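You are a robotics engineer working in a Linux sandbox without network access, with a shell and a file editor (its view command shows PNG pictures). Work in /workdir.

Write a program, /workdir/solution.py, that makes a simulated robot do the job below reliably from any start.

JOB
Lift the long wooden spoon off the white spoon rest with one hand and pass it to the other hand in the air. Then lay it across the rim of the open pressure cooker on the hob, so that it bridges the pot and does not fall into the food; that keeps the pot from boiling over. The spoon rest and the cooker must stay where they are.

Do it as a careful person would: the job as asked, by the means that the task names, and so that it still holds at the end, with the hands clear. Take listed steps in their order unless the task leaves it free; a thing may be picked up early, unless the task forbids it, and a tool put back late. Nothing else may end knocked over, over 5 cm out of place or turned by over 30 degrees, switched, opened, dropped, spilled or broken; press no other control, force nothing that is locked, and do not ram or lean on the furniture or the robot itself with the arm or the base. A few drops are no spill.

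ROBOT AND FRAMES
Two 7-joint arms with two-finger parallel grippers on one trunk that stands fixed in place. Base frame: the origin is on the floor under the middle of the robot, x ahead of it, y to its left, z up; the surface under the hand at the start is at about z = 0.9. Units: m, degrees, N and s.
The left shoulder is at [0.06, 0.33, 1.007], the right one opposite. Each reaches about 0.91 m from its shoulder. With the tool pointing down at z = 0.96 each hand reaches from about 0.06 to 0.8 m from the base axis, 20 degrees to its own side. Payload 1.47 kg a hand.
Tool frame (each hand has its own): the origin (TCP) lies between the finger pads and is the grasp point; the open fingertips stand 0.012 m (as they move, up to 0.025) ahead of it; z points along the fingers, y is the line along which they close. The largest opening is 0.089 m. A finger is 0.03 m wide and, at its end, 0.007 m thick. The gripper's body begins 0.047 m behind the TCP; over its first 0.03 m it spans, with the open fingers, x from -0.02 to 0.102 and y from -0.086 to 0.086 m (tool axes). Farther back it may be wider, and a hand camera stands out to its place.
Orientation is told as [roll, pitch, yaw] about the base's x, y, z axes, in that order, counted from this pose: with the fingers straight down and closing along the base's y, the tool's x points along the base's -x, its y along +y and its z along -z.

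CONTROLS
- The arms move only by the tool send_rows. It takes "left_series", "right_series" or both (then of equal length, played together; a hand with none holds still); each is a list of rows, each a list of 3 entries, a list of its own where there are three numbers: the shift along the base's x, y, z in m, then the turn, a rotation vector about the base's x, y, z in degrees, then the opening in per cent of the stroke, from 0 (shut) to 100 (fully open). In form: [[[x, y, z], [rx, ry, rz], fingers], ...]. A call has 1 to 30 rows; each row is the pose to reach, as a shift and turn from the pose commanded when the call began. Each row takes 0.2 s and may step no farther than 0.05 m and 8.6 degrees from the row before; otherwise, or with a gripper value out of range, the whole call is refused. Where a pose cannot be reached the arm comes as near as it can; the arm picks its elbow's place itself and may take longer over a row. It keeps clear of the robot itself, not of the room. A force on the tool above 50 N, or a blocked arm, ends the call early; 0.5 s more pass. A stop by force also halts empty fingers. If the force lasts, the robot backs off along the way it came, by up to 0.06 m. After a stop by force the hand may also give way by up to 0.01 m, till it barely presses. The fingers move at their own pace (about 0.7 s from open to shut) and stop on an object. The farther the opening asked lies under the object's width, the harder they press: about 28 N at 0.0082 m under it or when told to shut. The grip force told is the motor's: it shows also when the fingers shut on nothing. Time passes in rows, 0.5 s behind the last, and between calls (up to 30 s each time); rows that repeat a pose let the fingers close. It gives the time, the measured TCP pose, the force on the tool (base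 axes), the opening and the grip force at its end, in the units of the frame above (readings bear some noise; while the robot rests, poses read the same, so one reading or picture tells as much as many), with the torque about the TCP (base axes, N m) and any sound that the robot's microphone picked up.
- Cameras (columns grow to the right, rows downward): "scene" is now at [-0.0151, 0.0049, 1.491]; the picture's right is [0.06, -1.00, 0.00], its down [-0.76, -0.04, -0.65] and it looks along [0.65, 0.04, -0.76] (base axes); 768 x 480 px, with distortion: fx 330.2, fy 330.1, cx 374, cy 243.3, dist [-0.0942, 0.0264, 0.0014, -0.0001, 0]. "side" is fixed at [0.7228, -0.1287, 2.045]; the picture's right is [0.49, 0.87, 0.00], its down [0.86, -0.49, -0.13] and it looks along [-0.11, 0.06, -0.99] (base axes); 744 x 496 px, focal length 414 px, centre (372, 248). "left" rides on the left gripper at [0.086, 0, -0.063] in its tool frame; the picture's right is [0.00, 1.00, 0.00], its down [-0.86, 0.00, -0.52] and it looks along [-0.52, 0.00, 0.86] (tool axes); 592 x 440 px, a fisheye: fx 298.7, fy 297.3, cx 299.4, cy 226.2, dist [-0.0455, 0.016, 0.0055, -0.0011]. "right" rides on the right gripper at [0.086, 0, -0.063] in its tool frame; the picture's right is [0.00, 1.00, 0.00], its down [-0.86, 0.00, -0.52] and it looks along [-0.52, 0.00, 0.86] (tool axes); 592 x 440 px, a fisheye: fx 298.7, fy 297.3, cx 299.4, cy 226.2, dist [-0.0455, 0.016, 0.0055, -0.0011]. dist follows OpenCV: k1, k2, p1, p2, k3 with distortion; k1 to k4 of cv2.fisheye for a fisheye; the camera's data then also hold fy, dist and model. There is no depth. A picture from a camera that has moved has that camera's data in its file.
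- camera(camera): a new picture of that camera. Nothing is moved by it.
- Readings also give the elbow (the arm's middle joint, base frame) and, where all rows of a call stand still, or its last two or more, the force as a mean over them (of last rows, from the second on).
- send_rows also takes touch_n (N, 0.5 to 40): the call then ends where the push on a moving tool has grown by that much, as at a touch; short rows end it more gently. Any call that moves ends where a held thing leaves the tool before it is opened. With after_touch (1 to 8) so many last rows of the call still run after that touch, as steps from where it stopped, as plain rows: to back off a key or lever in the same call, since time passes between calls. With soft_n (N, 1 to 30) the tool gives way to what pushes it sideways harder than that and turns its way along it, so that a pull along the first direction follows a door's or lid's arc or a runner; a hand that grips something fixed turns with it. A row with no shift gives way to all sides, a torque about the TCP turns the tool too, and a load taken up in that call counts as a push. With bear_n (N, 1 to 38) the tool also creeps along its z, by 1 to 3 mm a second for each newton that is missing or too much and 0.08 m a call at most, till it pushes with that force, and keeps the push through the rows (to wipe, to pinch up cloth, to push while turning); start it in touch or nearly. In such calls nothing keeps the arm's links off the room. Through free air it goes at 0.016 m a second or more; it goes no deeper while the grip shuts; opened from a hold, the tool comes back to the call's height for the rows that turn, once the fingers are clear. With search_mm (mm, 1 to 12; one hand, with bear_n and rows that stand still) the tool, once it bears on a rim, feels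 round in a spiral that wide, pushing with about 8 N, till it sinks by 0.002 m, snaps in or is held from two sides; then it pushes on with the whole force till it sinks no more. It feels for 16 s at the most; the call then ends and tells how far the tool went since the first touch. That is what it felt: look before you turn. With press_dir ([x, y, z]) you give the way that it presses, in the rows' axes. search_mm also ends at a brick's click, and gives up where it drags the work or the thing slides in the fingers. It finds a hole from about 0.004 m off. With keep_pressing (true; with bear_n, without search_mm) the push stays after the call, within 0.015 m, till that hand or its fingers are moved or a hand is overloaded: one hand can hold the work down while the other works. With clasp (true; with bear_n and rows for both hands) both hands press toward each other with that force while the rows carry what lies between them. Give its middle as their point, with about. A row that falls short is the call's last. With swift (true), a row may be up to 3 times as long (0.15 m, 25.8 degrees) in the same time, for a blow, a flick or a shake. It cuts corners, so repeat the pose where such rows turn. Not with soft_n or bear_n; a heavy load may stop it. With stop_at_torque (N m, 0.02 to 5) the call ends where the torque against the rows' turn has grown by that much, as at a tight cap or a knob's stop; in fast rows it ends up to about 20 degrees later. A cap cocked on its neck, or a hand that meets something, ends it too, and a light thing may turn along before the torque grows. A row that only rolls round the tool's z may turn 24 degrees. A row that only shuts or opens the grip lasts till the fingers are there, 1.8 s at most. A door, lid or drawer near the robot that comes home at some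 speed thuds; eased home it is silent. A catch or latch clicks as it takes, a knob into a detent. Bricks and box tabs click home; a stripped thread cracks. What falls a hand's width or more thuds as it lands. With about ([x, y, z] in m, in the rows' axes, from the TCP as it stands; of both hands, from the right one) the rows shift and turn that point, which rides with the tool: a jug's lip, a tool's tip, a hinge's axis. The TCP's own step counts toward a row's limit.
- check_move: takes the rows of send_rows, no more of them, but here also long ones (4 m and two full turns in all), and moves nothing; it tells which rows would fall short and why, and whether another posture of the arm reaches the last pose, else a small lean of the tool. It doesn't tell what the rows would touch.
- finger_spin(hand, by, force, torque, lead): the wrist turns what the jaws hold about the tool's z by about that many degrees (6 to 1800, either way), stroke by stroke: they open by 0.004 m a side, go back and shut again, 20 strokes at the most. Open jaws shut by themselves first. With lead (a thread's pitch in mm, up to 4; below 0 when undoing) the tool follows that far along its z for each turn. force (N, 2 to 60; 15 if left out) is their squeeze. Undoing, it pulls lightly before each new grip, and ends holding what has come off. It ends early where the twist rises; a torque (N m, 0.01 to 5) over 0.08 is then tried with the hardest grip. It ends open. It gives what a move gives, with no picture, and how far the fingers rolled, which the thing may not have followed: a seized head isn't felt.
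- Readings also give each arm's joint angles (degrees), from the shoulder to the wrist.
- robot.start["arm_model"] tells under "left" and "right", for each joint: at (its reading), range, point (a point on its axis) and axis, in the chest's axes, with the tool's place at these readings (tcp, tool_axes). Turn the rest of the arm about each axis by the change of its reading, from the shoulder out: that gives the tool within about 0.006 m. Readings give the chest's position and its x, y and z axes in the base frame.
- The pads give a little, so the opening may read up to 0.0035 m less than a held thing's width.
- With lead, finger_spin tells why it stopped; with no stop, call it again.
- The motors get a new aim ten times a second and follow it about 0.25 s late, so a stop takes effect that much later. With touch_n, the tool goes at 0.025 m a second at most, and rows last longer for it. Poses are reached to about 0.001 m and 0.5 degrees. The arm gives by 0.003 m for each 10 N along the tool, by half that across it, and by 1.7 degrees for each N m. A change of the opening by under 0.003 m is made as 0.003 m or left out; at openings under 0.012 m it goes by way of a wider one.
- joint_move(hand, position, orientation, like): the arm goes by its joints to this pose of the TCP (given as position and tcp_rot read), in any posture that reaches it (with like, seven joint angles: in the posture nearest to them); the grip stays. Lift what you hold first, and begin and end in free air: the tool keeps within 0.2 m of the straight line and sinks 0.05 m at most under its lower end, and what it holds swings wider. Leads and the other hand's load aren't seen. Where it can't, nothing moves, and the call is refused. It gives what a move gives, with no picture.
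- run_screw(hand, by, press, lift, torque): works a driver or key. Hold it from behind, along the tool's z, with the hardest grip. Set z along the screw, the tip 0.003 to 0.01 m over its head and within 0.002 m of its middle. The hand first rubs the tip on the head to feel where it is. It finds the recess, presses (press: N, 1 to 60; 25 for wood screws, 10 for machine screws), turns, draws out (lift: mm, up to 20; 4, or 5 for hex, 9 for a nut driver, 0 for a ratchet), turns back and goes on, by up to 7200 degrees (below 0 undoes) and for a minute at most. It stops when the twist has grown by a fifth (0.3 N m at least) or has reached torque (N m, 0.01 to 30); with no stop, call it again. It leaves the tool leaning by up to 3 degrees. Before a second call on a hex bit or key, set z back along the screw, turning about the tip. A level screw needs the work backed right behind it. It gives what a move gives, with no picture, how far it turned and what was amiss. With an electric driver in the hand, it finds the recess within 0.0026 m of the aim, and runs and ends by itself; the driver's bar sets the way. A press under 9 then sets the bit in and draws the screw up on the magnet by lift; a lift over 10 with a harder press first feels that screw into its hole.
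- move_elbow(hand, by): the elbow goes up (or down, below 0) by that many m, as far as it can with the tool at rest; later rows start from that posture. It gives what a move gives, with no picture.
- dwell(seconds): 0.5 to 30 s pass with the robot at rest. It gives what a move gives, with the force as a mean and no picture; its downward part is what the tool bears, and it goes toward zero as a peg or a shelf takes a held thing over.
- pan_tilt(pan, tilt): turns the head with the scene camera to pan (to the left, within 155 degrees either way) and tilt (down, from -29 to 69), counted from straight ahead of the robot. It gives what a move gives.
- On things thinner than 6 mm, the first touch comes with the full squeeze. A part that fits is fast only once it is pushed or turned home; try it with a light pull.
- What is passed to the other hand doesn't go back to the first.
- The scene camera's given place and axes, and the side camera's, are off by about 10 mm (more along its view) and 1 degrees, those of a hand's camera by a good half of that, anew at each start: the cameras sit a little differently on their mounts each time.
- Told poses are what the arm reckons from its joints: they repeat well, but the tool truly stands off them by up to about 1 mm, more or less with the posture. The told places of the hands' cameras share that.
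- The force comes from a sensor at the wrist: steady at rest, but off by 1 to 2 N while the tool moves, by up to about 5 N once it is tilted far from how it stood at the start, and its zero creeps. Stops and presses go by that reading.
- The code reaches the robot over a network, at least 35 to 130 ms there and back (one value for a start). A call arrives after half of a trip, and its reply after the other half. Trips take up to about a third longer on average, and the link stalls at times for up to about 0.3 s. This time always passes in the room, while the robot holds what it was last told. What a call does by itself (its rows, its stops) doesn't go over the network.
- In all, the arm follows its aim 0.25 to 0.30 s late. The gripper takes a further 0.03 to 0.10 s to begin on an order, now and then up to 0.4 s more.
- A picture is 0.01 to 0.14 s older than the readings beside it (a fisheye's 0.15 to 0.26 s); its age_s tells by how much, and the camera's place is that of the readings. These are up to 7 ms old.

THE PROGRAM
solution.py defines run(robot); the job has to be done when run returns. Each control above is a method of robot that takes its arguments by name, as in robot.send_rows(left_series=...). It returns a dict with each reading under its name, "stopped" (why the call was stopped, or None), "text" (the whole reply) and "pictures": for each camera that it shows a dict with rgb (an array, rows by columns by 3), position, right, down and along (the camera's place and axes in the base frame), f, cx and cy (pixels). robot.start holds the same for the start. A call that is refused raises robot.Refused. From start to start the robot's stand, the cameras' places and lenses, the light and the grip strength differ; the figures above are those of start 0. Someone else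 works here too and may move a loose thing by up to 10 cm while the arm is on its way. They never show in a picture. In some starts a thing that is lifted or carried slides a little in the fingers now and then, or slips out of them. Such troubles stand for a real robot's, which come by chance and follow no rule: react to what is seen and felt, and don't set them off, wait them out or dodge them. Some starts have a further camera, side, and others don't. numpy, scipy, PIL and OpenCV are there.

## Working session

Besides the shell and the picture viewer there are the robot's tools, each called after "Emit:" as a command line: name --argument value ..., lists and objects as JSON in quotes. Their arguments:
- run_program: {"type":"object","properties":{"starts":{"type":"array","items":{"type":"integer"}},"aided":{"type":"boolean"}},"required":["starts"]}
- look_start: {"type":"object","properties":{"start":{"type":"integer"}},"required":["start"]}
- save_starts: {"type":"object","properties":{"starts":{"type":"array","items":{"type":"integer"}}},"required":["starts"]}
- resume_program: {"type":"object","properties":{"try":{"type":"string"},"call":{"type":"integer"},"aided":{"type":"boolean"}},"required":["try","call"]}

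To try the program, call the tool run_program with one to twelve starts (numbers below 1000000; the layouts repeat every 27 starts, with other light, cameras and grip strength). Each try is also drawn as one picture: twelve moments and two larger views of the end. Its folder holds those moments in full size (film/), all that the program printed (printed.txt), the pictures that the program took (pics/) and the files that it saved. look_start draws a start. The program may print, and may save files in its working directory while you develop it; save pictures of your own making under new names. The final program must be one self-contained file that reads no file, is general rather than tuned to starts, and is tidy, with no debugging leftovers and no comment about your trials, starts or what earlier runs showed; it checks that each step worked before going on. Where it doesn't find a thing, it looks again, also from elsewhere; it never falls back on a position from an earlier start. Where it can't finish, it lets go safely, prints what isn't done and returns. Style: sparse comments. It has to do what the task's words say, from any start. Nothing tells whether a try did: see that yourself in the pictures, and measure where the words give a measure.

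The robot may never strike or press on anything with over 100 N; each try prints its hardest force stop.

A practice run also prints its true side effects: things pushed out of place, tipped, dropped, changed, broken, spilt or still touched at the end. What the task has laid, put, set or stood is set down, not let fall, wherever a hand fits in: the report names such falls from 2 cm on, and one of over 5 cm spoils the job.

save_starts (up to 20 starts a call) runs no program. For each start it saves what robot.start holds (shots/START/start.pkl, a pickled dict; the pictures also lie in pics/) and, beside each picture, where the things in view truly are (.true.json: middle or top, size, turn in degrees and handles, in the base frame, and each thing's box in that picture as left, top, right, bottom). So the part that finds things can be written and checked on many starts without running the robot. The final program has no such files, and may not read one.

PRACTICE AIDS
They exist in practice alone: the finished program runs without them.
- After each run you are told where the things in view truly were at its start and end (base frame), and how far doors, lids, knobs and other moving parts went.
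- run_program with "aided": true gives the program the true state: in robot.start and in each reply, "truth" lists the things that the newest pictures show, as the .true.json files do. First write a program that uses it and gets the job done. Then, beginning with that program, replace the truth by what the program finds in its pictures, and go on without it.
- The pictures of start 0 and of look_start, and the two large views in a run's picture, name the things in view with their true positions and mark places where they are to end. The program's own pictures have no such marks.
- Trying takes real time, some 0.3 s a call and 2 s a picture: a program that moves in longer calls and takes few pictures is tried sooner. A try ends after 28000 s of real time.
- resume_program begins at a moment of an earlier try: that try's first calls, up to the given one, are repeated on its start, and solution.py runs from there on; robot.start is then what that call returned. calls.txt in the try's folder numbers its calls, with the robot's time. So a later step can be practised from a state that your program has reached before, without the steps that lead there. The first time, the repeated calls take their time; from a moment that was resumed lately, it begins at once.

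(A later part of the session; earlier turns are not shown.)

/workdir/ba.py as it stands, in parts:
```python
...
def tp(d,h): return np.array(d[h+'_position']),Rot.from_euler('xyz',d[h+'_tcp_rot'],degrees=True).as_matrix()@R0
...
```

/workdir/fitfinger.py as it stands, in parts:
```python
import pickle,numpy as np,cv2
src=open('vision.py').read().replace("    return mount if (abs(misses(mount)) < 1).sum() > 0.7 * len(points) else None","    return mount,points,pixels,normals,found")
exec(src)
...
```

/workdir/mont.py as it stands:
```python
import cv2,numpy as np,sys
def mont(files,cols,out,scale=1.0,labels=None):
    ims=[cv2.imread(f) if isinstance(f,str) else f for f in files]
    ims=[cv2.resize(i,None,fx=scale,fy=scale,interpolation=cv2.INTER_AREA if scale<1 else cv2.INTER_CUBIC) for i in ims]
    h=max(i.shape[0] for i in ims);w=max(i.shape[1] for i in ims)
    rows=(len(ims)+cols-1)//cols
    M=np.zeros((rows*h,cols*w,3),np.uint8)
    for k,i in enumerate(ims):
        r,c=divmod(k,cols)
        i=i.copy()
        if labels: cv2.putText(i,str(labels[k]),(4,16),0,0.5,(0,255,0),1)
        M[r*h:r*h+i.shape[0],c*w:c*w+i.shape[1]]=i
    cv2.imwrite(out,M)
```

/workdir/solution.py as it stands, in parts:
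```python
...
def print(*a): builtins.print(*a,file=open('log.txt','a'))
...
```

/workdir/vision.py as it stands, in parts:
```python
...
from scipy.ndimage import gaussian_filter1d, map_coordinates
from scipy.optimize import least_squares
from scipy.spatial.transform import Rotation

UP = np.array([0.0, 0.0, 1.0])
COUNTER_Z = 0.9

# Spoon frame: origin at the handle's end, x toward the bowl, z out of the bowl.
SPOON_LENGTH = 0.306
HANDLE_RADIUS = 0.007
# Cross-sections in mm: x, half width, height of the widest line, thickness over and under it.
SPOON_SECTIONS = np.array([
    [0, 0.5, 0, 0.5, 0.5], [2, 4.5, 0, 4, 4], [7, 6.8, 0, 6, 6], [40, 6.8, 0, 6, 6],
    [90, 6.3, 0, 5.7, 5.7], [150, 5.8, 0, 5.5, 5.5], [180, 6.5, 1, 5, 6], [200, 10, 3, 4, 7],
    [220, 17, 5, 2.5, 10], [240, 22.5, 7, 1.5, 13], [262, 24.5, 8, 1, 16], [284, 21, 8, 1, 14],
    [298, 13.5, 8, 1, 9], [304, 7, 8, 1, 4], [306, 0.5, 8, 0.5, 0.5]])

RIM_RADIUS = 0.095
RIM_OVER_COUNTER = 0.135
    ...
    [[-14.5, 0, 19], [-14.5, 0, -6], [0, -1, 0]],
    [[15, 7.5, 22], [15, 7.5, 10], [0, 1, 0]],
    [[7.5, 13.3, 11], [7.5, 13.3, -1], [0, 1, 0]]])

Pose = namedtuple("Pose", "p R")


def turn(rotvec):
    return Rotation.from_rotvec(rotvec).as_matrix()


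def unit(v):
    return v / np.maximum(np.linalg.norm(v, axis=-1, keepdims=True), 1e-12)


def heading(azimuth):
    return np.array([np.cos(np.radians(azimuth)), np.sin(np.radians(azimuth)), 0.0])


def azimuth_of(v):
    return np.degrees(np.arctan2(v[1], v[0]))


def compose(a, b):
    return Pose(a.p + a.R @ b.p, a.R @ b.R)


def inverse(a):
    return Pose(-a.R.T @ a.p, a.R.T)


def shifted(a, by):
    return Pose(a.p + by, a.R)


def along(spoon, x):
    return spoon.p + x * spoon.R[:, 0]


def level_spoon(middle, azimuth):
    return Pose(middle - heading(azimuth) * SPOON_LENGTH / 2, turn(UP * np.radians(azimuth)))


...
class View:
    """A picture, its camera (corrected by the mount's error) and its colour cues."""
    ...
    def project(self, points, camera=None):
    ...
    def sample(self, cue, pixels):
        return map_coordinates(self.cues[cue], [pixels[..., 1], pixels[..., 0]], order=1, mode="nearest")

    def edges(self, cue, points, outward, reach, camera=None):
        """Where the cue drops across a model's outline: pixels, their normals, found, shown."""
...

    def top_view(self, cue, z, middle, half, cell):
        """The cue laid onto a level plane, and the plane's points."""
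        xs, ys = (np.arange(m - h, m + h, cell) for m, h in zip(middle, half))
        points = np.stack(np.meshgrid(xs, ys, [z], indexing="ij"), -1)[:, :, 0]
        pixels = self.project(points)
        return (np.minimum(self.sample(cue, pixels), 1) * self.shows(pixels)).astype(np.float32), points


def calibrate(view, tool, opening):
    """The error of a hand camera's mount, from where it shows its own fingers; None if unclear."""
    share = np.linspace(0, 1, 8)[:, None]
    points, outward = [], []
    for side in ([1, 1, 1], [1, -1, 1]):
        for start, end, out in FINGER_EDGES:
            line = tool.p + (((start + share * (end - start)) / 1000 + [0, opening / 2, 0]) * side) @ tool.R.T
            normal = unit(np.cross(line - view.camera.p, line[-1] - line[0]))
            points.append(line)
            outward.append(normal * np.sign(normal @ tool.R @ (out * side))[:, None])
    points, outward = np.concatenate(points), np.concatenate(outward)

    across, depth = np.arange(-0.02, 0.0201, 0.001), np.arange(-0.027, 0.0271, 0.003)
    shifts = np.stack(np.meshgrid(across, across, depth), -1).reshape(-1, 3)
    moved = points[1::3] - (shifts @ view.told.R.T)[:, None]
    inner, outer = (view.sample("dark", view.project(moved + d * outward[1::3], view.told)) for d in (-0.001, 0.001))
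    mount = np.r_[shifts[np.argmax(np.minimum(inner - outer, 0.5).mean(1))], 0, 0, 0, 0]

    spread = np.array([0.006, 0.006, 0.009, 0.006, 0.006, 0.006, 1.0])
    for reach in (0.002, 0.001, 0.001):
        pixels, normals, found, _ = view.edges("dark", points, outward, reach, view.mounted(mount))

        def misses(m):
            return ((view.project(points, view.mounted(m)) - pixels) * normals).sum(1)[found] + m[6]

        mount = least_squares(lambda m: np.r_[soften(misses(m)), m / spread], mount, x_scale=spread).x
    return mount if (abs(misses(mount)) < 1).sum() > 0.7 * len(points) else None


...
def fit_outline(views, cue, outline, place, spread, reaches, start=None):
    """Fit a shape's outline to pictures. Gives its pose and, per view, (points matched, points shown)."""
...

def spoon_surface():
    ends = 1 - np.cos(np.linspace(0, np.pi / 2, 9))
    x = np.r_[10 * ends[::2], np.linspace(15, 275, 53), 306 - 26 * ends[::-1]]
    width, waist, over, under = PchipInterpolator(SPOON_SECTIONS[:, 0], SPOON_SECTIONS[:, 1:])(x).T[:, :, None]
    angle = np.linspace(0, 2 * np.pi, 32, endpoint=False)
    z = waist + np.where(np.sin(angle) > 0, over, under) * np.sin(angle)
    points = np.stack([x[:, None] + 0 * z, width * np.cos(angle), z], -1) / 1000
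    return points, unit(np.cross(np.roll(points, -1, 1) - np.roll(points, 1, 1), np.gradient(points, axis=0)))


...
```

View /workdir/v/m1.png

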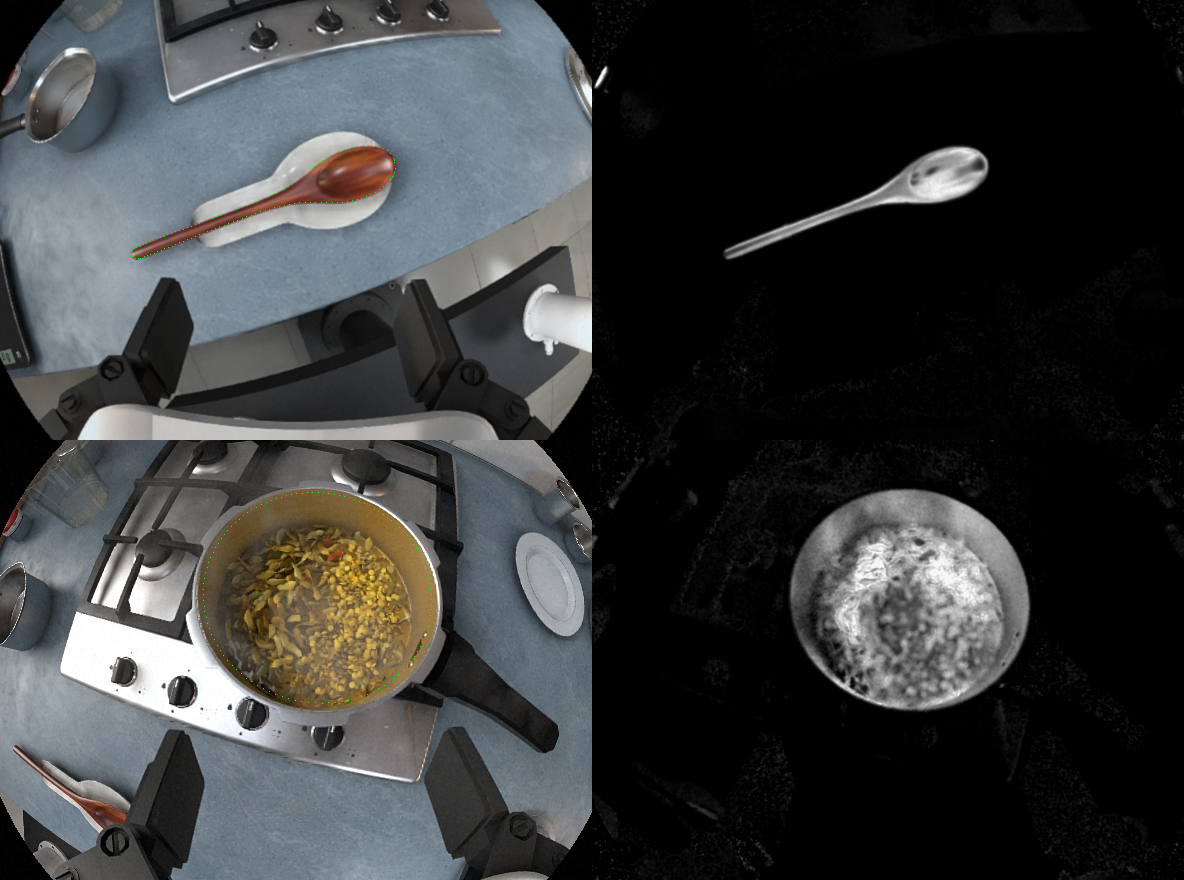

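```bash
cd /workdir; python3 - <<'E'
import re
s=open('vision.py').read()
s=s.replace("[[7.5, 13.3, 11], [7.5, 13.3, -1], [0, 1, 0]]","[[7.5, 14.1, 11], [7.5, 14.1, -1], [0, 1, 0]]").replace("[[15, 7.5, 22], [15, 7.5, 10]","[[15, 7.4, 22], [15, 7.4, 10]")
a=s.index("SPOON_SECTIONS = ");b=s.index("RIM_RADIUS =")
s=s[:a]+"""SPOON_SECTIONS = np.array([
    [0, 0.5, 0, 0.5, 0.5], [2, 4.7, 0, 4, 4], [7, 6.5, 0, 5.8, 6], [40, 6.7, 0, 5.8, 6],
    [90, 5.9, 0.5, 5.5, 5.4], [150, 5.3, 1.5, 5.3, 5], [180, 6.6, 3, 5.2, 5], [200, 10.1, 4, 4, 6.2],
    [220, 17, 5, 2.4, 9.4], [240, 23.3, 5.2, 1.4, 12.8], [262, 25.5, 5.2, 0.8, 15], [284, 22.4, 5.2, 0.8, 13.5],
    [298, 15, 5.2, 0.8, 9], [304, 7.8, 5.2, 0.8, 4], [306, 0.5, 5.2, 0.5, 0.5]])

"""+s[b:]
s=s.replace("RIM_RADIUS = 0.095","RIM_RADIUS = 0.096")
open('vision.py','w').write(s)
E
python3 fitfinger.py | awk 'NR<=12' | cut -c1-110
python3 - <<'E'
import pickle,numpy as np
from vision import *
from ba import tp
E=pickle.load(open('E.pkl','rb'))
def free(p0): return lambda v: compose(p0,compose(Pose(v[:3]+[.15,0,0],turn(v[3:])),Pose(np.array([-.15,0,0]),np.eye(3))))
for n,x,h,tag in((7,.38,'right','R'),(2,.43,'right','R')):
    L=pickle.load(open(f'runs/005_start{n}/log.pkl','rb'))
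    d=[d for t,d in L if t=='fin'+tag][2]
    m=calibrate(View(d['pictures'][h]),Pose(*tp(d,h)),d[h+'_grip_width'])
    p0=Pose(np.array([x,.292,.907]),turn([0,0,-np.pi/2])@turn([0,-.05,0]))
    D=[d for t,d in L if t in('start','cal'+tag)]
    for d in D[:7]:
        p,s=fit_outline([View(d['pictures'][h],m)],'wood',spoon_outline,free(p0),[.02]*3+[.2]*3,[.01,.005,.002,.002])
        t,R=tp(d,h)
        print(p.p,along(p,.306),s.round(2),R.T@(d['pictures'][h]['position']-t),d['pictures'][h]['age_s'])
    for d in D[7:]:
        p,s=fit_outline([View(d['pictures'][h],m)],'yellow',rim_outline,lambda v:Pose(np.array([x+.32,-.15,1.034])+v,np.eye(3)),[.03]*3,[.01,.004,.002]);print('rim',p.p,s.round(2))
E
```

```text
2 left 0.04 [ 3.   1.8 -6.8] 80 80 [0.2 0.3 0.2 0.2 0.3 0.3 0.3 0.3 0.2 0.1]
2 left 0.0268 [ 2.9  2.5 -7.1] 69 80 [0.5 0.4 0.4 0.5 0.4 0.4 0.6 0.6 0.4 0.3]
2 left 0.0127 [ 3.1  2.7 -6.5] 74 72 [0.7 0.7 0.7 1.  0.7 0.8 1.  0.9 0.6 0.6]
2 right 0.04 [-7.7  1.3  7.7] 80 80 [ 0.1  0.1 -0.2  0.   0.1  0.1  0.2  0.1 -0.  -0.1]
2 right 0.0268 [-7.7  1.9  7.4] 80 79 [0.3 0.3 0.1 0.2 0.3 0.4 0.5 0.5 0.1 0. ]
2 right 0.0127 [-7.2  1.9  6.6] 78 79 [-0.1 -0.1  0.2 -0.3 -0.2 -0.1  0.2  0.2 -0.3 -0.4]
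7 left 0.04 [ 8.8 -3.2 -7.9] 70 79 [0.3 0.4 0.3 0.1 0.3 0.5 0.4 0.4 0.3 0.2]
7 left 0.0269 [ 9.1 -2.5 -8. ] 73 63 [0.7 0.7 0.6 1.5 2.2 0.8 0.8 0.8 0.6 0.6]
7 left 0.0128 [ 8.1 -2.9 -9.8] 80 75 [ 0.1  0.1  0.3 -0.2 -0.6 -0.   0.3  0.4 -0.2 -0.2]
7 right 0.04 [2.  0.6 0.2] 80 80 [0.3 0.2 0.1 0.1 0.4 0.3 0.3 0.2 0.2 0.1]
7 right 0.0269 [ 1.9  1.1 -0.5] 80 80 [0.3 0.3 0.3 0.3 0.3 0.3 0.5 0.5 0.2 0.1]
7 right 0.0128 [ 1.9  1.3 -0.3] 80 80 [0.5 0.5 0.6 0.4 0.5 0.5 0.8 0.8 0.3 0.2]
[0.3801 0.2909 0.9062] [ 0.3771 -0.0148  0.9198] [[1. 1.]] [ 0.0862 -0.0002 -0.0629] 0.203
[0.3822 0.2921 0.9097] [ 0.3784 -0.0136  0.9239] [[1. 1.]] [ 0.086   0.0004 -0.0624] 0.218
[0.3792 0.292  0.9071] [ 0.3765 -0.0136  0.9228] [[1. 1.]] [ 0.0858 -0.0001 -0.0633] 0.202
[0.3781 0.2924 0.9082] [ 0.3755 -0.0134  0.9202] [[1. 1.]] [ 0.0855  0.0002 -0.063 ] 0.188
[0.3817 0.2925 0.9077] [ 0.3783 -0.0131  0.9228] [[1. 1.]] [ 0.086  -0.0003 -0.0634] 0.199
[0.3801 0.2921 0.9022] [ 0.3781 -0.013   0.9255] [[0.88 0.88]] [ 0.0859  0.0005 -0.0634] 0.221
[0.3815 0.2932 0.9078] [ 0.379  -0.0124  0.9243] [[1. 1.]] [ 0.0859 -0.0003 -0.0631] 0.19
rim [ 0.6986 -0.1499  1.037 ] [[0.99 1.  ]]
rim [ 0.6987 -0.1502  1.0357] [[0.97 1.  ]]
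rim [ 0.6995 -0.1501  1.034 ] [[0.98 1.  ]]
rim [ 0.7014 -0.1493  1.0353] [[1. 1.]]
[0.4345 0.2919 0.9068] [ 0.4312 -0.0138  0.9185] [[0.98 1.  ]] [ 0.086   0.0005 -0.063 ] 0.182
[0.4322 0.2918 0.9059] [ 0.4283 -0.0137  0.9225] [[1. 1.]] [ 0.0863  0.0005 -0.0621] 0.181
[0.4314 0.2904 0.9053] [ 0.4269 -0.0151  0.9231] [[1. 1.]] [ 0.086   0.0005 -0.0628] 0.193
[0.4284 0.2912 0.9066] [ 0.4264 -0.0145  0.921 ] [[1. 1.]] [ 0.0864  0.     -0.0626] 0.198
[0.4294 0.2919 0.9049] [ 0.4257 -0.0135  0.9238] [[1. 1.]] [ 0.0865  0.0001 -0.0627] 0.209
[0.4305 0.2909 0.9051] [ 0.4277 -0.0146  0.9234] [[0.84 0.84]] [ 0.0859  0.0004 -0.0629] 0.188
[0.4287 0.2937 0.9068] [ 0.4258 -0.0118  0.9236] [[1. 1.]] [ 0.0865 -0.0007 -0.0629] 0.21
rim [ 0.7461 -0.1495  1.033 ] [[0.92 0.92]]
rim [ 0.7474 -0.1494  1.0337] [[1. 1.]]
rim [ 0.748  -0.1503  1.0361] [[0.97 1.  ]]
rim [ 0.749  -0.1484  1.0345] [[0.99 1.  ]]
```

```bash
cd /workdir; python3 - <<'E'
s=open('vision.py').read()
s=s.replace("from scipy.optimize import least_squares\n","")
a=s.index("        mount = least_squares(");b=s.index("def spoon_surface")
s=s[:a]+'''        mount = refine(misses, mount, spread, 1.0, 1.0)
    return mount if (abs(misses(mount)) < 1).sum() > 0.75 * len(points) else None


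def refine(misses, values, spread, outlier, noise):
    """Robust least squares; spread tells how far from zero each value is expected."""
    for _ in range(4):
        now = misses(values)
        slopes = np.column_stack([(misses(values + 1e-3 * d) - now) / 1e-3 for d in np.diag(spread)])
        weighted = slopes.T / (1 + (now / outlier) ** 2) / noise ** 2
        values = values - spread * np.linalg.solve(
            weighted @ slopes + np.eye(len(values)), weighted @ now + values / spread)
    return values


def fit_outline(views, cue, outline, place, spread, reach):
    """Fit place(values) to the edges in all views; each view may be blurred and a little off."""
    count = len(spread)
    spread = np.r_[spread, [0.4, 1.2, 1.2] * len(views)]
    values = np.zeros(len(spread))
    for reach in np.geomspace(reach, 0.002, 6):
        pose, seen = place(values[:count]), []
        for view in views:
            points, outward = outline(pose.R.T @ (view.camera.p - pose.p))
            seen.append((points, *view.edges(cue, pose.p + points @ pose.R.T, outward @ pose.R.T, reach)))

        def misses(v):
            at = place(v[:count])
            return [((view.project(at.p + points @ at.R.T) + own[1:] - pixels) * normals).sum(1)[found] + own[0]
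                    for view, own, (points, pixels, normals, found, _) in zip(views, v[count:].reshape(-1, 3), seen)]

        values = refine(lambda v: np.concatenate(misses(v)), values, spread, 500 * reach, 3.0)
    matched = np.array([(abs(m) < 1.8).sum() / max(len(s[0]), 1) for m, s in zip(misses(values), seen)])
    return Fit(place(values[:count]), matched, np.array([s[-1].mean() for s in seen]))


'''+s[b:]
s=s.replace('''Pose = namedtuple("Pose", "p R")
''','''Pose = namedtuple("Pose", "p R")


class Fit(namedtuple("Fit", "pose matched shown")):
    """A fitted pose and, per view, the shares of the outline that match and that are in the picture."""

    @property
    def quality(self):
        return self.matched.sum() / max(self.shown.sum(), 0.3)


class Trouble(Exception):
    pass
''')
s+='''

def fit_spoon(views, guess, spread, reach, pivot=SPOON_LENGTH / 2, across=None):
    """Spread: shifts along, across and over the spoon, then turns about these axes at the pivot."""
    axis, centre = guess.R[:, 0], along(guess, pivot)
    across = unit(np.cross(UP, axis)) if across is None else across
    frame = np.column_stack([axis, across, np.cross(axis, across)])

    def place(v):
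        return shifted(turned(guess, frame @ v[3:], centre), frame @ v[:3])

    return fit_outline(views, "wood", spoon_outline, place, spread, reach)


def fit_rim(views, guess, spread, reach):
    return fit_outline(views, "yellow", rim_outline, lambda v: Pose(guess + v, np.eye(3)), spread, reach)


def best_places(view, cue, z, stencils, count):
    """The places on a level plane where a stencil fits best, with that stencil's index."""
    plan, points = view.top_view(cue, z)
    scores = np.array([cv2.filter2D(plan, -1, s, borderType=cv2.BORDER_CONSTANT) for s in stencils])
    top = scores.max(0)
    for _ in range(count):
        cell = np.unravel_index(np.argmax(top), top.shape)
        if top[cell] > 0.1:
            yield points[cell], int(np.argmax(scores[:, cell[0], cell[1]]))
        top[np.linalg.norm(points - points[cell], axis=-1) < 0.05] = 0


def stencil(inside, around):
    return (inside / inside.sum() - around / around.sum()).astype(np.float32)


def spoon_stencil(azimuth):
    x, y = np.tensordot(turn(UP * np.radians(azimuth))[:2, :2].T, np.mgrid[-44:45, -44:45] * CELL, 1)
    width = np.interp(x + SPOON_LENGTH / 2, *(SPOON_SECTIONS[1:-1, :2].T / 1000))
    outside = np.maximum(abs(y) - width, abs(x) - SPOON_LENGTH / 2)
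    return stencil((outside < 0) / np.sqrt(width), (outside > 0.005) & (outside < 0.018))


def find_spoon(view, heights):
    """The best fit of the spoon anywhere in a picture, or None."""
    azimuths = range(0, 360, 5)
    stencils = [spoon_stencil(a) for a in azimuths]
    fits = []
    for z in heights:
        for middle, index in best_places(view, "wood", z, stencils, 2):
            for roll in (0, np.pi):
                guess = level_spoon(middle, azimuths[index], roll)
                fits.append(fit_spoon([view], guess, [0.03, 0.03, 0.02, 0.1, 0.15, 0.2], 0.02))
            if fits[-2].matched[0] > 0.9:
                break
    best = max(fits, key=lambda f: f.matched[0] + 0.01 * f.pose.R[2, 2], default=None)
    return best if best and best.matched[0] > 0.6 and best.quality > 0.7 else None


def find_rim(view, z):
    """The middle of the cooker's rim anywhere in a picture, or None."""
    radius = np.hypot(*np.mgrid[-32:33, -32:33]) * CELL / RIM_RADIUS
    disc = stencil(radius < 1, (radius > 1.05) & (radius < 1.3))
    fits = [fit_rim([view], middle, [0.03, 0.03, 0.01], 0.02) for middle, _ in best_places(view, "yellow", z, [disc], 6)]
    best = max(fits, key=lambda f: f.matched[0], default=None)
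    return best.pose.p if best and best.matched[0] > 0.6 else None
'''
s=s.replace("""    def top_view(self, cue, z, middle, half, cell):""","""    def top_view(self, cue, z):""").replace("""        xs, ys = (np.arange(m - h, m + h, cell) for m, h in zip(middle, half))
""","""        xs, ys = np.arange(0.1, 1.1, CELL), np.arange(-0.75, 0.75, CELL)
""")
s=s.replace('''def level_spoon(middle, azimuth):
    return Pose(middle - heading(azimuth) * SPOON_LENGTH / 2, turn(UP * np.radians(azimuth)))
''','''def level_spoon(middle, azimuth, roll=0.0):
    return Pose(middle - heading(azimuth) * SPOON_LENGTH / 2, turn(UP * np.radians(azimuth)) @ turn([roll, 0, 0]))
''')
s=s.replace('''def along(spoon, x):''','''def turned(a, rotvec, about):
    rotation = turn(rotvec)
    return Pose(about + rotation @ (a.p - about), rotation @ a.R)


def along(spoon, x):''')
s=s.replace("COUNTER_Z = 0.9\n",'''COUNTER_Z = 0.9
CELL = 0.004

SHOULDERS = {"left": np.array([0.06, 0.33, 1.007]), "right": np.array([0.06, -0.33, 1.007])}
# Azimuths that the camera's side of a hand can face within the wrist's range.
FACING = {"left": (-190, 158), "right": (-135, 192)}
OPEN, SHUT = 40, 0
''')
open('vision.py','w').write(s)
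E
cat > motion.py <<'E'


# ---------------------------------------------------------------- geometry of grasps

def tool_axes(facing, lean):
    """The camera's side faces that way; with a lean (degrees) the fingers point that way too."""
    y = unit(np.cross(facing, UP))
    return np.column_stack([facing, y, np.cross(facing, y)]) @ turn([0, np.radians(lean), 0])


def grasp_pose(spoon, x, side, lean, depth=0.009):
    """The tool round the handle at x, its camera toward the bowl (side 1) or the handle's end (-1)."""
    axes = tool_axes(side * spoon.R[:, 0], lean)
    return Pose(along(spoon, x) - depth * axes[:, 2], axes)


def backed_off(tool, by):
    return shifted(tool, -by * tool.R[:, 2])


def looking_at(point, azimuth, lean, distance):
    """The tool pose that shows a point in the hand's picture, clear of the fingers."""
    axes = tool_axes(heading(azimuth), lean)
    return Pose(point - axes @ (np.array([0.086, 0, -0.063]) + distance * np.array([-0.48, 0, 0.877])), axes)


def grip_of(held):
    """Where the tool's z crosses a held spoon: (x on the spoon, depth along the fingers)."""
    x = -held.p[0] / held.R[0, 0]
    return x, along(held, x)[2]


def facing_of(hand, tool):
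    least = sum(FACING[hand]) / 2 - 180
    return (azimuth_of(np.cross(UP, tool.R[:, 1])) - least) % 360 + least


def in_reach(hand, tool):
    wrist = tool.R.T @ (backed_off(tool, 0.247).p - SHOULDERS[hand])
    low, high = FACING[hand]
    return np.hypot(wrist[2], np.hypot(*wrist[:2]) - 0.076) < 0.63 and low <= facing_of(hand, tool) <= high


def within_reach(hand, tool):
    """The pose, drawn toward the shoulder and turned as far as the arm needs."""
    facing, (low, high) = facing_of(hand, tool), FACING[hand]
    tool = turned(tool, UP * np.radians(np.clip(facing, low + 1, high - 1) - facing), tool.p)
    for _ in range(40):
        if in_reach(hand, tool):
            break
        tool = shifted(tool, 0.01 * unit((SHOULDERS[hand] - tool.p) * [1, 1, 0]))
    return tool


def carrying(held, middle, azimuth):
    """The tool pose that puts a held spoon level, with its bowl as flat as a small roll allows."""
    roll = np.arctan2(-held.R[2, 1], -held.R[2, 2])
    roll -= np.clip((roll + np.pi / 2) % np.pi - np.pi / 2, -0.17, 0.17)
    return compose(level_spoon(middle, azimuth, roll), inverse(held))


def clears_cooker(tool, rim):
    fingers = np.mgrid[-0.015:0.015:3j, -0.03:0.03:3j, -0.02:0.024:3j]
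    knuckles = np.mgrid[-0.02:0.02:3j, -0.07:0.07:7j, -0.07:-0.035:2j]
    body = np.mgrid[-0.04:0.105:7j, -0.03:0.03:3j, -0.15:-0.05:4j]
    points = tool.p - rim + np.hstack([g.reshape(3, -1) for g in (fingers, knuckles, body)]).T @ tool.R.T
    return not np.any((abs(np.hypot(points[:, 0], points[:, 1]) - RIM_RADIUS - 0.004) < 0.02) & (points[:, 2] < 0.008))


def rim_gaps(spoon, rim):
    """How high the spoon is over the rim at both crossings; None unless it spans it with room to spare."""
    axis, offset = spoon.R[:, 0], rim - spoon.p
    level = np.hypot(*axis[:2])
    aside = np.cross(axis, offset)[2] / level
    if abs(aside) > RIM_RADIUS / 2:
        return None
    crossings = (offset[:2] @ axis[:2] / level + np.array([-1, 1]) * np.sqrt(RIM_RADIUS ** 2 - aside ** 2)) / level
    if crossings[0] < 0.025 or crossings[1] > SPOON_LENGTH - 0.025:
        return None
    return crossings * axis[2] - offset[2] - HANDLE_RADIUS


# ---------------------------------------------------------------- moving

class Rig:
    """The robot, with moves to absolute poses and calibrated views."""

    def __init__(self, robot):
        self.robot = robot
        self.state = robot.start
        self.fingers = {"left": OPEN, "right": OPEN}
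        self.mounts = {}

    def tool(self, hand):
        rotation = Rotation.from_euler("xyz", self.state[f"{hand}_tcp_rot"], degrees=True).as_matrix()
        return Pose(np.array(self.state[f"{hand}_position"]), rotation @ np.diag([-1.0, 1.0, -1.0]))

    def width(self, hand):
        return self.state[f"{hand}_grip_width"]

    def holds(self, hand):
        return self.fingers[hand] == SHUT and self.width(hand) > 0.006

    def look(self, camera):
        picture = self.robot.camera(camera=camera)["pictures"][camera]
        return View(picture, self.mounts.get(camera, np.zeros(6)))

    def send(self, rows, **options):
        self.state = self.robot.send_rows(**{f"{hand}_series": r for hand, r in rows.items()}, **options)
        return self.state["stopped"]

    def grip(self, hand, opening):
        self.fingers[hand] = opening
        self.send({hand: [[[0, 0, 0], [0, 0, 0], opening]] * 2})

    def way(self, hand, goal):
        """The shift, the turn about z within the wrist's range and the remaining tilt to a goal."""
        start = self.tool(hand)
        yaw = UP * np.radians(facing_of(hand, goal) - facing_of(hand, start))
        return goal.p - start.p, yaw, Rotation.from_matrix(turn(-yaw) @ goal.R @ start.R.T).as_rotvec()

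    def travel(self, goals, step, **options):
        ways = {hand: self.way(hand, goal) for hand, goal in goals.items()}
        count = 1 + int(max(max(np.linalg.norm(shift) / step, np.linalg.norm(yaw + tilt) / np.radians(8))
                            for shift, yaw, tilt in ways.values()))
        holders = [hand for hand in self.fingers if self.holds(hand)]
        for first in range(0, count, 30):
            shares = np.arange(first, min(first + 30, count) + 1) / count
            rows = {}
            for hand, (shift, yaw, tilt) in ways.items():
                turns = Rotation.from_rotvec(np.outer(shares, yaw)) * Rotation.from_rotvec(np.outer(shares, tilt))
                rows[hand] = [[(shift * (share - shares[0])).tolist(), rotvec.tolist(), self.fingers[hand]]
                              for share, rotvec in zip(shares, (turns * turns[0].inv()).as_rotvec(degrees=True))][1:]
            stopped = self.send(rows, **options)
            if stopped:
                break
        if stopped and holders:
            self.state = self.robot.dwell(seconds=0.5)
        for hand in holders:
            if not self.holds(hand):
                raise Trouble(f"the spoon slipped out of the {hand} hand")
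        return stopped

    def move(self, step=0.035, **goals):
        stopped = self.travel(goals, step)
        if stopped:
            raise Trouble(stopped)

    def move_exactly(self, hand, goal, step=0.02):
        self.move(step, **{hand: goal})
        if np.linalg.norm(self.tool(hand).p - goal.p) > 0.005:
            raise Trouble(f"the {hand} hand fell short of its goal")

    def feel(self, hand, goal, force):
        """Creep toward a goal; tells whether something was touched."""
        return bool(self.travel({hand: goal}, 0.002, touch_n=force))


# ---------------------------------------------------------------- the job

PARKED = {"left": Pose(np.array([0.38, 0.42, 1.2]), tool_axes(heading(90), 0)),
          "right": Pose(np.array([0.38, -0.42, 1.2]), tool_axes(heading(60), 10))}


class Job:
    def __init__(self, robot):
        self.robot = robot
        self.rig = Rig(robot)
        self.rim = None
        self.spoon = None
        self.picked_at = None
        self.held = None
        self.passed = False

    def work(self):
        self.survey()
        for attempts_left in reversed(range(8)):
            try:
                if not self.passed:
                    if not self.rig.holds("left"):
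                        self.pick("left")
                    self.hand_over()
                elif not self.rig.holds("right"):
                    self.pick("right")
                self.lay()
                return
            except Trouble as trouble:
                if not attempts_left:
                    raise
                print(f"Trying again: {trouble}.")
                self.withdraw()

    def views_around(self):
        """Pictures from every camera, then from the head turned other ways."""
        for camera in ("scene", "side", "left", "right"):
            if camera in self.robot.start["pictures"]:
                yield self.rig.look(camera)
        for pan, tilt in ((25, 50), (-25, 50), (0, 42)):
            self.robot.pan_tilt(pan=pan, tilt=tilt)
            yield self.rig.look("scene")

    def search(self, name, find):
        for view in self.views_around():
            found = find(view)
            if found is not None:
                return found
        for hand, y in (("left", 0.2), ("right", -0.15)):
            for x in (0.45, 0.7):
                spot = np.array([x, y, COUNTER_Z])
                self.rig.move(**{hand: within_reach(hand, looking_at(spot, 0, 40, 0.4))})
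                found = find(self.rig.look(hand))
                if found is not None:
                    break
            self.rig.move(**{hand: PARKED[hand]})
            if found is not None:
                return found
        raise Trouble(f"the {name} is nowhere to be seen")

    def survey(self):
        """Find spoon and cooker, calibrate the hand cameras over the counter, measure the rim."""
        rig = self.rig
        rig.move(**{hand: Pose(pose.p, rig.tool(hand).R) for hand, pose in PARKED.items()})
        rig.move(**PARKED)
        self.rim = self.search("cooker", lambda view: find_rim(view, COUNTER_Z + RIM_OVER_COUNTER))
        self.spoon = self.search("spoon", lambda view: find_spoon(view, [COUNTER_Z + 0.015])).pose

        middle = along(self.spoon, SPOON_LENGTH / 2)
        for ahead, height in ((0.02, 0.15), (0.06, 0.13), (-0.03, 0.13), (0.1, 0.15), (-0.07, 0.15)):
            spot = np.array([middle[0] + ahead, middle[1], COUNTER_Z + height])
            rig.move(left=Pose(spot + [0, 0.1, 0], tool_axes(heading(90), 0)),
                     right=Pose(spot - [0, 0.3, 0], tool_axes(heading(90), 35)))
            for hand in sorted(set(PARKED) - set(rig.mounts)):
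                mount = calibrate(rig.look(hand), rig.tool(hand), rig.width(hand))
                if mount is not None:
                    rig.mounts[hand] = mount
            if len(rig.mounts) == 2:
                break
        else:
            raise Trouble("a hand camera does not show its fingers clearly")

        for azimuth, lean, distance in ((30, 55, 0.27), (10, 45, 0.23), (45, 50, 0.3)):
            rig.move(right=within_reach("right", looking_at(self.rim, azimuth, lean, distance)))
            rim = find_rim(rig.look("right"), self.rim[2])
            if rim is not None:
                self.rim = rim
                return
        raise Trouble("the cooker's rim cannot be measured")

    def choose_grasp(self, hand, spoon, view=None):
        """(x, side, lean) of the best grasp that is in reach and clear of the cooker."""
        if hand == "left":
            options = [(x, -1, -3) for x in (0.03, 0.02, 0.042)]
        else:
            options = [(0.024, 1, 12), (0.09, 1, 20), (0.11, 1, 24), (0.13, 1, 28), (0.155, 1, 32),
                       (0.155, -1, 32), (0.135, -1, 36)]

        def clutter(option):
            grasp = grasp_pose(spoon, *option, depth=0)
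            tips = np.mgrid[-0.015:0.015:5j, -0.024:0.024:4j, 0:1].reshape(3, -1).T
            return np.mean(view.sample("dark", view.project(grasp.p + tips @ grasp.R.T)) > -0.1) > 0.2

        grasps = {o: grasp_pose(spoon, *o) for o in options}
        usable = [o for o, g in grasps.items() if in_reach(hand, g) and clears_cooker(g, self.rim)]
        if view is None:
            return (usable or options)[0]
        if not usable:
            raise Trouble(f"the {hand} hand cannot get at the spoon")
        return min(usable, key=clutter)

    def go_over(self, hand, goal):
        """Move an empty hand; a far way leads over the cooker's height."""
        tool = self.rig.tool(hand)
        shift, yaw, _ = self.rig.way(hand, goal)
        if np.hypot(*shift[:2]) > 0.12 or abs(yaw[2]) > 0.6:
            for pose in (tool, goal):
                if pose.p[2] < self.rim[2] + 0.05:
                    self.rig.move(**{hand: shifted(pose, UP * (self.rim[2] + 0.06 - pose.p[2]))})
        self.rig.move(**{hand: goal})

    def inspect(self, hand):
        """Measure the lying spoon from close by; gives the grasp to use."""
        _, side, _ = self.choose_grasp(hand, self.spoon)
        for distance in (0.27, 0.36, 0.3):
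            middle = along(self.spoon, SPOON_LENGTH / 2)
            if hand == "left":
                goal = looking_at(along(self.spoon, 0.12), azimuth_of(side * self.spoon.R[:, 0]), 5, distance)
            else:
                goal = looking_at(middle, azimuth_of(middle - SHOULDERS[hand]), 35, distance + 0.04)
            self.go_over(hand, within_reach(hand, goal))
            view = self.rig.look(hand)
            fit = find_spoon(view, [middle[2]])
            if fit:
                self.spoon = fit.pose
                if fit.shown[0] > 0.97:
                    return self.choose_grasp(hand, self.spoon, view)
        raise Trouble("the spoon is not where it was seen")

    def pick(self, hand):
        rig = self.rig
        if self.spoon is None:
            heights = np.linspace(COUNTER_Z + 0.01, self.rim[2], 3)
            self.spoon = self.search("spoon", lambda view: find_spoon(view, heights)).pose
        option = self.inspect(hand)
        for _ in range(5):
            grasp = grasp_pose(self.spoon, *option)
            self.go_over(hand, shifted(grasp, 0.045 * UP))
            fit = fit_spoon([rig.look(hand)], self.spoon, [0.01, 0.01, 0.001, 0.02, 0.01, 0.1], 0.012, option[0])
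            if fit.quality < 0.7:
                option = self.inspect(hand)
                continue
            self.spoon, aimed = fit.pose, grasp
            grasp = grasp_pose(self.spoon, *option)
            if np.linalg.norm(grasp.p - aimed.p) < 0.006:
                break
        else:
            raise Trouble("the hand could not be lined up with the spoon")

        rig.move_exactly(hand, shifted(grasp, 0.024 * UP), 0.01)
        if rig.feel(hand, grasp, 2.5):
            rig.move(**{hand: shifted(rig.tool(hand), 0.002 * UP)})
        if grip_of(compose(inverse(rig.tool(hand)), self.spoon))[1] > 0.032:
            raise Trouble("the fingers met something above the handle")
        rig.grip(hand, SHUT)
        if not 0.009 < rig.width(hand) < 0.018:
            rig.grip(hand, OPEN)
            raise Trouble("the fingers did not close on the handle")
        self.take_as_held(hand, self.spoon)
        self.picked_at, self.spoon = self.spoon, None
        rig.move(0.012, **{hand: shifted(rig.tool(hand), 0.07 * UP)})

    def take_as_held(self, hand, spoon):
        """Note the spoon's pose in the tool's frame, centred by the jaws."""
        held = compose(inverse(self.rig.tool(hand)), spoon)
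        point, axis = along(held, grip_of(held)[0]), held.R[:, 0]
        self.held = shifted(turned(held, np.cross(axis, unit(axis * [1, 0, 1])), point), point * [0, -1, 0])

    def measure_held(self, hand, views=None):
        """See with both hand cameras how the spoon sits in the fingers now; gives its pose."""
        views = views or [self.rig.look("left"), self.rig.look("right")]
        tool = self.rig.tool(hand)
        expected, pivot = compose(tool, self.held), grip_of(self.held)[0]
        best = None
        for angle in (0, 0.15, -0.15, 0.3, -0.3, 0.5, -0.5, 0.7, -0.7, 1.0, -1.0):
            for slide in (0, 0.025, -0.025):
                guess = turned(shifted(expected, slide * expected.R[:, 0]), angle * tool.R[:, 1], along(expected, pivot))
                fit = fit_spoon(views, guess, [0.02, 0.0007, 0.004, 0.05, 0.2, 0.008], 0.015, pivot - slide, tool.R[:, 1])
                if best is None or fit.matched.sum() > best.matched.sum() + 0.03:
                    best = fit
                if best.quality > 0.85:
                    break
            if best.quality > 0.8:
                break
        if best.quality < 0.55:
            raise Trouble(f"the spoon is not seen in the {hand} hand")
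        self.take_as_held(hand, best.pose)
        return best.pose

    def hand_over(self):
        rig = self.rig
        x, y, z = along(self.picked_at, SPOON_LENGTH / 2)
        middle = np.array([np.clip(x, 0.36, max(0.36, self.rim[0] - 0.28)), np.clip(y, 0.05, 0.15), z + 0.09])
        waiting = shifted(backed_off(grasp_pose(level_spoon(middle, -90), 0.155, -1, 38), 0.09), [0, -0.12, 0])
        rig.move(0.03, left=carrying(self.held, middle, -90), right=shifted(waiting, 0.03 * UP))

        aimed = None
        for _ in range(6):
            spoon = self.measure_held("left")
            taken = grip_of(self.held)[0]
            if taken > 0.06 or not -0.2 < -self.held.R[2, 0] < 0.5 and False:
                self.put_down("left")
                raise Trouble("the spoon sat badly for passing it on")
            if abs(spoon.R[2, 0]) > 0.1:
                rig.move(right=waiting)
                rig.move(0.015, left=carrying(self.held, middle, -90))
                aimed = None
                continue
            grasp = grasp_pose(spoon, max(0.155, taken + 0.115), -1, 38, 0.007)
            if aimed is not None and np.linalg.norm(grasp.p - aimed.p) < 0.008:
                break
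            aimed = grasp
            rig.move_exactly("right", backed_off(grasp, 0.055))
        else:
            raise Trouble("the hands could not be lined up")

        rig.move_exactly("right", grasp, 0.014)
        rig.grip("right", SHUT)
        giver = "left" if rig.holds("left") else "right"
        if not 0.009 < rig.width("right") < 0.02 or giver != "left":
            raise Trouble("the hands do not both hold the handle")
        spoon = self.measure_held("left")
        if not -0.008 < grip_of(compose(inverse(rig.tool("right")), spoon))[1] < 0.018:
            raise Trouble("the handle is not well between the right fingers")
        rig.grip("left", OPEN)
        if not rig.holds("right"):
            raise Trouble("the spoon was lost between the hands")
        self.take_as_held("right", spoon)
        self.passed = True
        rig.move(0.02, left=shifted(rig.tool("left"), 0.1 * UP - 0.1 * spoon.R[:, 0]))

    def laying_pose(self):
        """The tool pose that rests the held spoon on a diameter of the rim."""
        side = np.sign(self.held.R[0, 0])
        lean = -side * np.arcsin(self.held.R[2, 0]) * -1
        outward = azimuth_of(self.rim - SHOULDERS["right"])
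        for nearer, more in ((0, 0), (0.012, 0), (0.012, 0.1), (0.02, 0.2), (0.02, 0.35), (0.02, 0.5)):
            for facing in (outward + 20, outward + 10, outward):
                middle = self.rim + HANDLE_RADIUS * UP - nearer * heading(facing)
                tool = carrying(self.held, middle, facing if side > 0 else facing + 180)
                about = along(compose(tool, self.held), grip_of(self.held)[0])
                tool = turned(tool, (np.clip(lean + more, -0.1, 0.9) - lean) * tool.R[:, 1], about)
                if in_reach("right", shifted(tool, 0.035 * UP)):
                    return tool
        raise Trouble("the cooker is out of reach")

    def hovering(self, tool, gap):
        """That pose, raised till the spoon's lower end clears the rim's height by the gap."""
        spoon = compose(tool, self.held)
        lowest = min(spoon.p[2], along(spoon, SPOON_LENGTH)[2]) - HANDLE_RADIUS
        return shifted(tool, (self.rim[2] + gap - lowest) * UP)

    def watch_cooker(self):
        """Pictures from both hands, with the rim measured anew."""
        views = [self.rig.look("left"), self.rig.look("right")]
        fit = fit_rim(views, self.rim, [0.02, 0.02, 0.002], 0.012)
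        for view in views[::-1]:
            if fit.quality < 0.5:
                guess = find_rim(view, self.rim[2])
                fit = fit if guess is None else fit_rim(views, guess, [0.02, 0.02, 0.005], 0.012)
        if fit.quality < 0.5:
            raise Trouble("the cooker's rim is not seen")
        self.rim = fit.pose.p
        return views

    def lay(self):
        rig = self.rig
        raised = self.hovering(rig.tool("right"), 0.04)
        if raised.p[2] > rig.tool("right").p[2]:
            rig.move(0.02, right=raised)
        watching = within_reach("left", looking_at(self.rim, 128, -35, 0.42))
        rig.move(0.03, right=self.hovering(self.laying_pose(), 0.035), left=watching)
        for _ in range(4):
            self.measure_held("right", self.watch_cooker())
            goal = self.laying_pose()
            shift, yaw, tilt = rig.way("right", goal)
            if np.hypot(*shift[:2]) < 0.01 and np.linalg.norm(yaw + tilt) < 0.1:
                break
            rig.move(0.015, right=self.hovering(goal, 0.035))
        rig.move_exactly("right", self.hovering(goal, 0.012), 0.01)

        for force in (2, 5, 9):
            rig.feel("right", shifted(goal, -0.006 * UP), force)
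            spoon = self.measure_held("right", self.watch_cooker())
            gaps = rim_gaps(spoon, self.rim)
            if gaps is None or gaps.max() < 0.005:
                break
        if gaps is None or gaps.max() > 0.012:
            raise Trouble("the spoon did not come to rest on both sides of the rim")

        rig.grip("right", OPEN)
        rig.move(0.012, right=shifted(backed_off(rig.tool("right"), 0.03), 0.025 * UP))
        rig.move(right=within_reach("right", looking_at(self.rim, facing_of("right", goal), 42, 0.27)))
        fit = fit_spoon(self.watch_cooker(), spoon, [0.02, 0.02, 0.01, 0.15, 0.1, 0.15], 0.02)
        gaps = rim_gaps(fit.pose, self.rim)
        if fit.quality < 0.6 or gaps is None or abs(gaps).max() > 0.012:
            raise Trouble("the spoon does not bridge the cooker")

    def put_down(self, hand):
        """Set the held spoon back where it was taken from."""
        rig = self.rig
        goal = carrying(self.held, along(self.picked_at, SPOON_LENGTH / 2), azimuth_of(self.picked_at.R[:, 0]))
        rig.move(**{other: pose for other, pose in PARKED.items() if other != hand})
        self.go_over(hand, shifted(goal, 0.05 * UP))
        rig.feel(hand, shifted(goal, -0.015 * UP), 4)
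        rig.grip(hand, OPEN)

    def withdraw(self):
        """Open and park the hands that need not hold the spoon."""
        rig = self.rig
        self.spoon = None
        keeper = "right" if self.passed or not rig.holds("left") else "left"
        idle = [hand for hand in PARKED if hand != keeper or not rig.holds(hand)]
        for hand in idle:
            if rig.fingers[hand] == SHUT:
                rig.grip(hand, OPEN)
            tool = rig.tool(hand)
            rise = self.rim[2] + 0.08 - tool.p[2]
            if rise > 0:
                rig.travel({hand: backed_off(tool, min(rise / max(-tool.R[2, 2], 0.5), 0.25))}, 0.02)
        rig.travel({hand: PARKED[hand] for hand in idle}, 0.04)


def run(robot):
    job = Job(robot)
    try:
        job.work()
        print("Done: the spoon was passed from hand to hand and bridges the cooker.")
    except (Trouble, robot.Refused) as trouble:
        print(f"Not done: {trouble}.")
        for hand in PARKED:
            if job.rig.holds(hand):
                job.put_down(hand)
    job.withdraw()
E
cat > devtail.py <<'E'


# ======== development wrapper ========
import pickle as _pk, time as _tm, sys as _sy
np.set_printoptions(precision=4, suppress=True, linewidth=200)
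def _log(*a): print(*a, file=open('log.txt', 'a'))
def _sp(p): return f"end {p.p} h {along(p,.072)} mid {along(p,.153)} rpy {Rotation.from_matrix(p.R).as_euler('xyz',degrees=True).round(1)}"
def _who(k=2):
    f=_sy._getframe(k);n=[]
    while f:
        if f.f_code.co_name in vars(Job): n.append(f.f_code.co_name)
        f=f.f_back
    return '<'.join(n[:2])
class _Proxy:
    def __init__(s, r): s._r=r; s.start=r.start; s.Refused=r.Refused; s.rec=[('start',{},dict(r.start))]; s.n=0; s.last=r.start
    def __getattr__(s, name):
        def call(**k):
            who=_who()
            k=_inject(s,name,k,who)
            r=getattr(s._r,name)(**k); s.n+=1; s.rec.append((name,k,dict(r)))
            if name!='camera':
                s.last=r
                t=[t for t in r.get('truth',[]) if t['name']=='wooden spoon']
                _log(s.n,who,name,r['time_s'],*[f"{h[0]} {r[h+'_position']} {r[h+'_tcp_rot']} F{r[h+'_ft_force']} q7 {r[h+'_joint angles'][6]} ez {r[h+'_elbow'][2]}" for h in('left','right') if h+'_series' in k],'w',r['left_grip_width'],r['right_grip_width'],(r['stopped'] or '')[:110],*[f'{a}={r[a]}' for a in r if 'sound' in a or 'hear' in a],*[f"T {x['centre']} {x['yaw']} {x['tilt']} {x['handles'][0]}" for x in t])
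            return r
        return call
def _inject(s,name,k,who): return k
def _wrap(name, fmt):
    f=globals()[name]
    def g(*a,**k):
        r=f(*a,**k)
        if _sy._getframe(1).f_code.co_name not in('find_spoon','find_rim','<listcomp>'): _log('     ',_who(),name,None if r is None else fmt(r))
        return r
    globals()[name]=g
_wrap('fit_spoon',lambda r:f"{_sp(r.pose)} {r.matched.round(2)} {r.shown.round(2)} q {r.quality:.2f}")
_wrap('find_spoon',lambda r:f"{_sp(r.pose)} {r.matched.round(2)} {r.shown.round(2)} q {r.quality:.2f}")
_wrap('fit_rim',lambda r:f"{r.pose.p} {r.matched.round(2)} {r.shown.round(2)} q {r.quality:.2f}")
_wrap('find_rim',str);_wrap('calibrate',str);_wrap('rim_gaps',str)
_run=run
def run(robot):
    p=_Proxy(robot)
    try: _run(p)
    finally: _pk.dump(p.rec,open('rec.pkl','wb'))
E
cat vision.py motion.py > core.py; cat core.py devtail.py > solution.py
cat > t_start.py <<'E'
import pickle,json,time,os
from core import *
np.set_printoptions(precision=3,suppress=True,linewidth=200)
for n in sorted(map(int,os.listdir('shots')))[:40:2]:
    s=pickle.load(open(f'shots/{n}/start.pkl','rb'))
    T={t['name']:t for t in json.load(open(f'shots/{n}/pics/000_side.true.json'))['things']}
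    x=T['spoon rest']['centre'][0] if 'spoon rest' in T else T['pressure cooker']['centre'][0]-.297
    o=[];t=time.time()
    for c in('scene','side','left','right'):
        v=View(s['pictures'][c]);f=find_spoon(v,[.915]);r=find_rim(v,1.035)
        o.append(f"{c[:2]} S {'--' if f is None else '%2.0f/%.2f'%(1000*np.linalg.norm(along(f.pose,.153)-[x,.139,.915]),f.matched[0])} R {'--' if r is None else '%2.0f'%(1000*np.linalg.norm(r-[x+.32,-.15,1.034]))}")
    print(n,' | '.join(o),round(time.time()-t,1))
E
python3 t_start.py
```

```text
0 sc S 20/1.00 R 25 | si S 17/1.00 R 19 | le S 10/1.00 R -- | ri S 13/0.94 R 12 1.6
2 sc S 14/1.00 R 13 | si S 13/1.00 R 16 | le S  8/1.00 R -- | ri S 10/0.96 R 13 1.6
4 sc S 15/0.99 R 11 | si S  6/1.00 R 15 | le S 12/1.00 R -- | ri S  7/1.00 R  9 1.5
6 sc S  4/1.00 R -- | si S 16/1.00 R  9 | le S 17/1.00 R 14 | ri S 11/0.97 R 12 1.5
8 sc S 19/1.00 R 16 | si S  8/1.00 R  3 | le S  7/1.00 R -- | ri S 14/0.95 R 12 1.5
10 sc S  2/1.00 R -- | si S 18/1.00 R 11 | le S  2/1.00 R -- | ri S  8/1.00 R  5 1.5
12 sc S 22/0.99 R -- | si S 11/1.00 R  7 | le S 16/1.00 R 17 | ri S  4/1.00 R  6 1.5
14 sc S  7/1.00 R -- | si S 20/1.00 R 15 | le S 10/1.00 R -- | ri S  5/1.00 R  5 1.5
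16 sc S 17/0.99 R -- | si S 11/1.00 R  8 | le S 10/1.00 R -- | ri S  3/1.00 R 11 1.5
18 sc S 32/0.99 R 31 | si S 12/1.00 R 10 | le S  7/1.00 R -- | ri S  6/0.98 R 11 1.5
20 sc S 16/1.00 R 17 | si S 16/1.00 R 11 | le S 10/1.00 R -- | ri S  6/0.99 R  8 1.5
22 sc S 10/1.00 R 10 | si S  9/1.00 R  6 | le S  9/1.00 R -- | ri S  6/1.00 R  7 1.4
24 sc S  7/1.00 R 12 | si S 17/1.00 R 11 | le S 11/1.00 R -- | ri S  4/0.98 R 15 1.4
26 sc S 23/1.00 R -- | si S 12/1.00 R 19 | le S  4/1.00 R -- | ri S  6/0.98 R  3 1.5
28 sc S  7/0.99 R 10 | si S 15/1.00 R  9 | le S 10/1.00 R -- | ri S 10/1.00 R  8 1.5
30 sc S 14/0.99 R -- | si S 21/1.00 R 11 | le S 15/1.00 R -- | ri S 12/0.98 R  7 1.5
32 sc S 16/1.00 R 14 | si S 15/1.00 R  9 | le S  5/1.00 R -- | ri S  7/1.00 R  8 1.5
34 sc S 25/0.99 R -- | si S 20/0.88 R  7 | le S 13/1.00 R -- | ri S  8/1.00 R  8 1.6
36 sc S 19/1.00 R 22 | si S 18/1.00 R 12 | le S 12/1.00 R -- | ri S 10/0.73 R 10 1.6
38 sc S 10/0.99 R -- | si S 14/0.95 R  7 | le S 15/1.00 R -- | ri S 11/1.00 R 13 1.5
```

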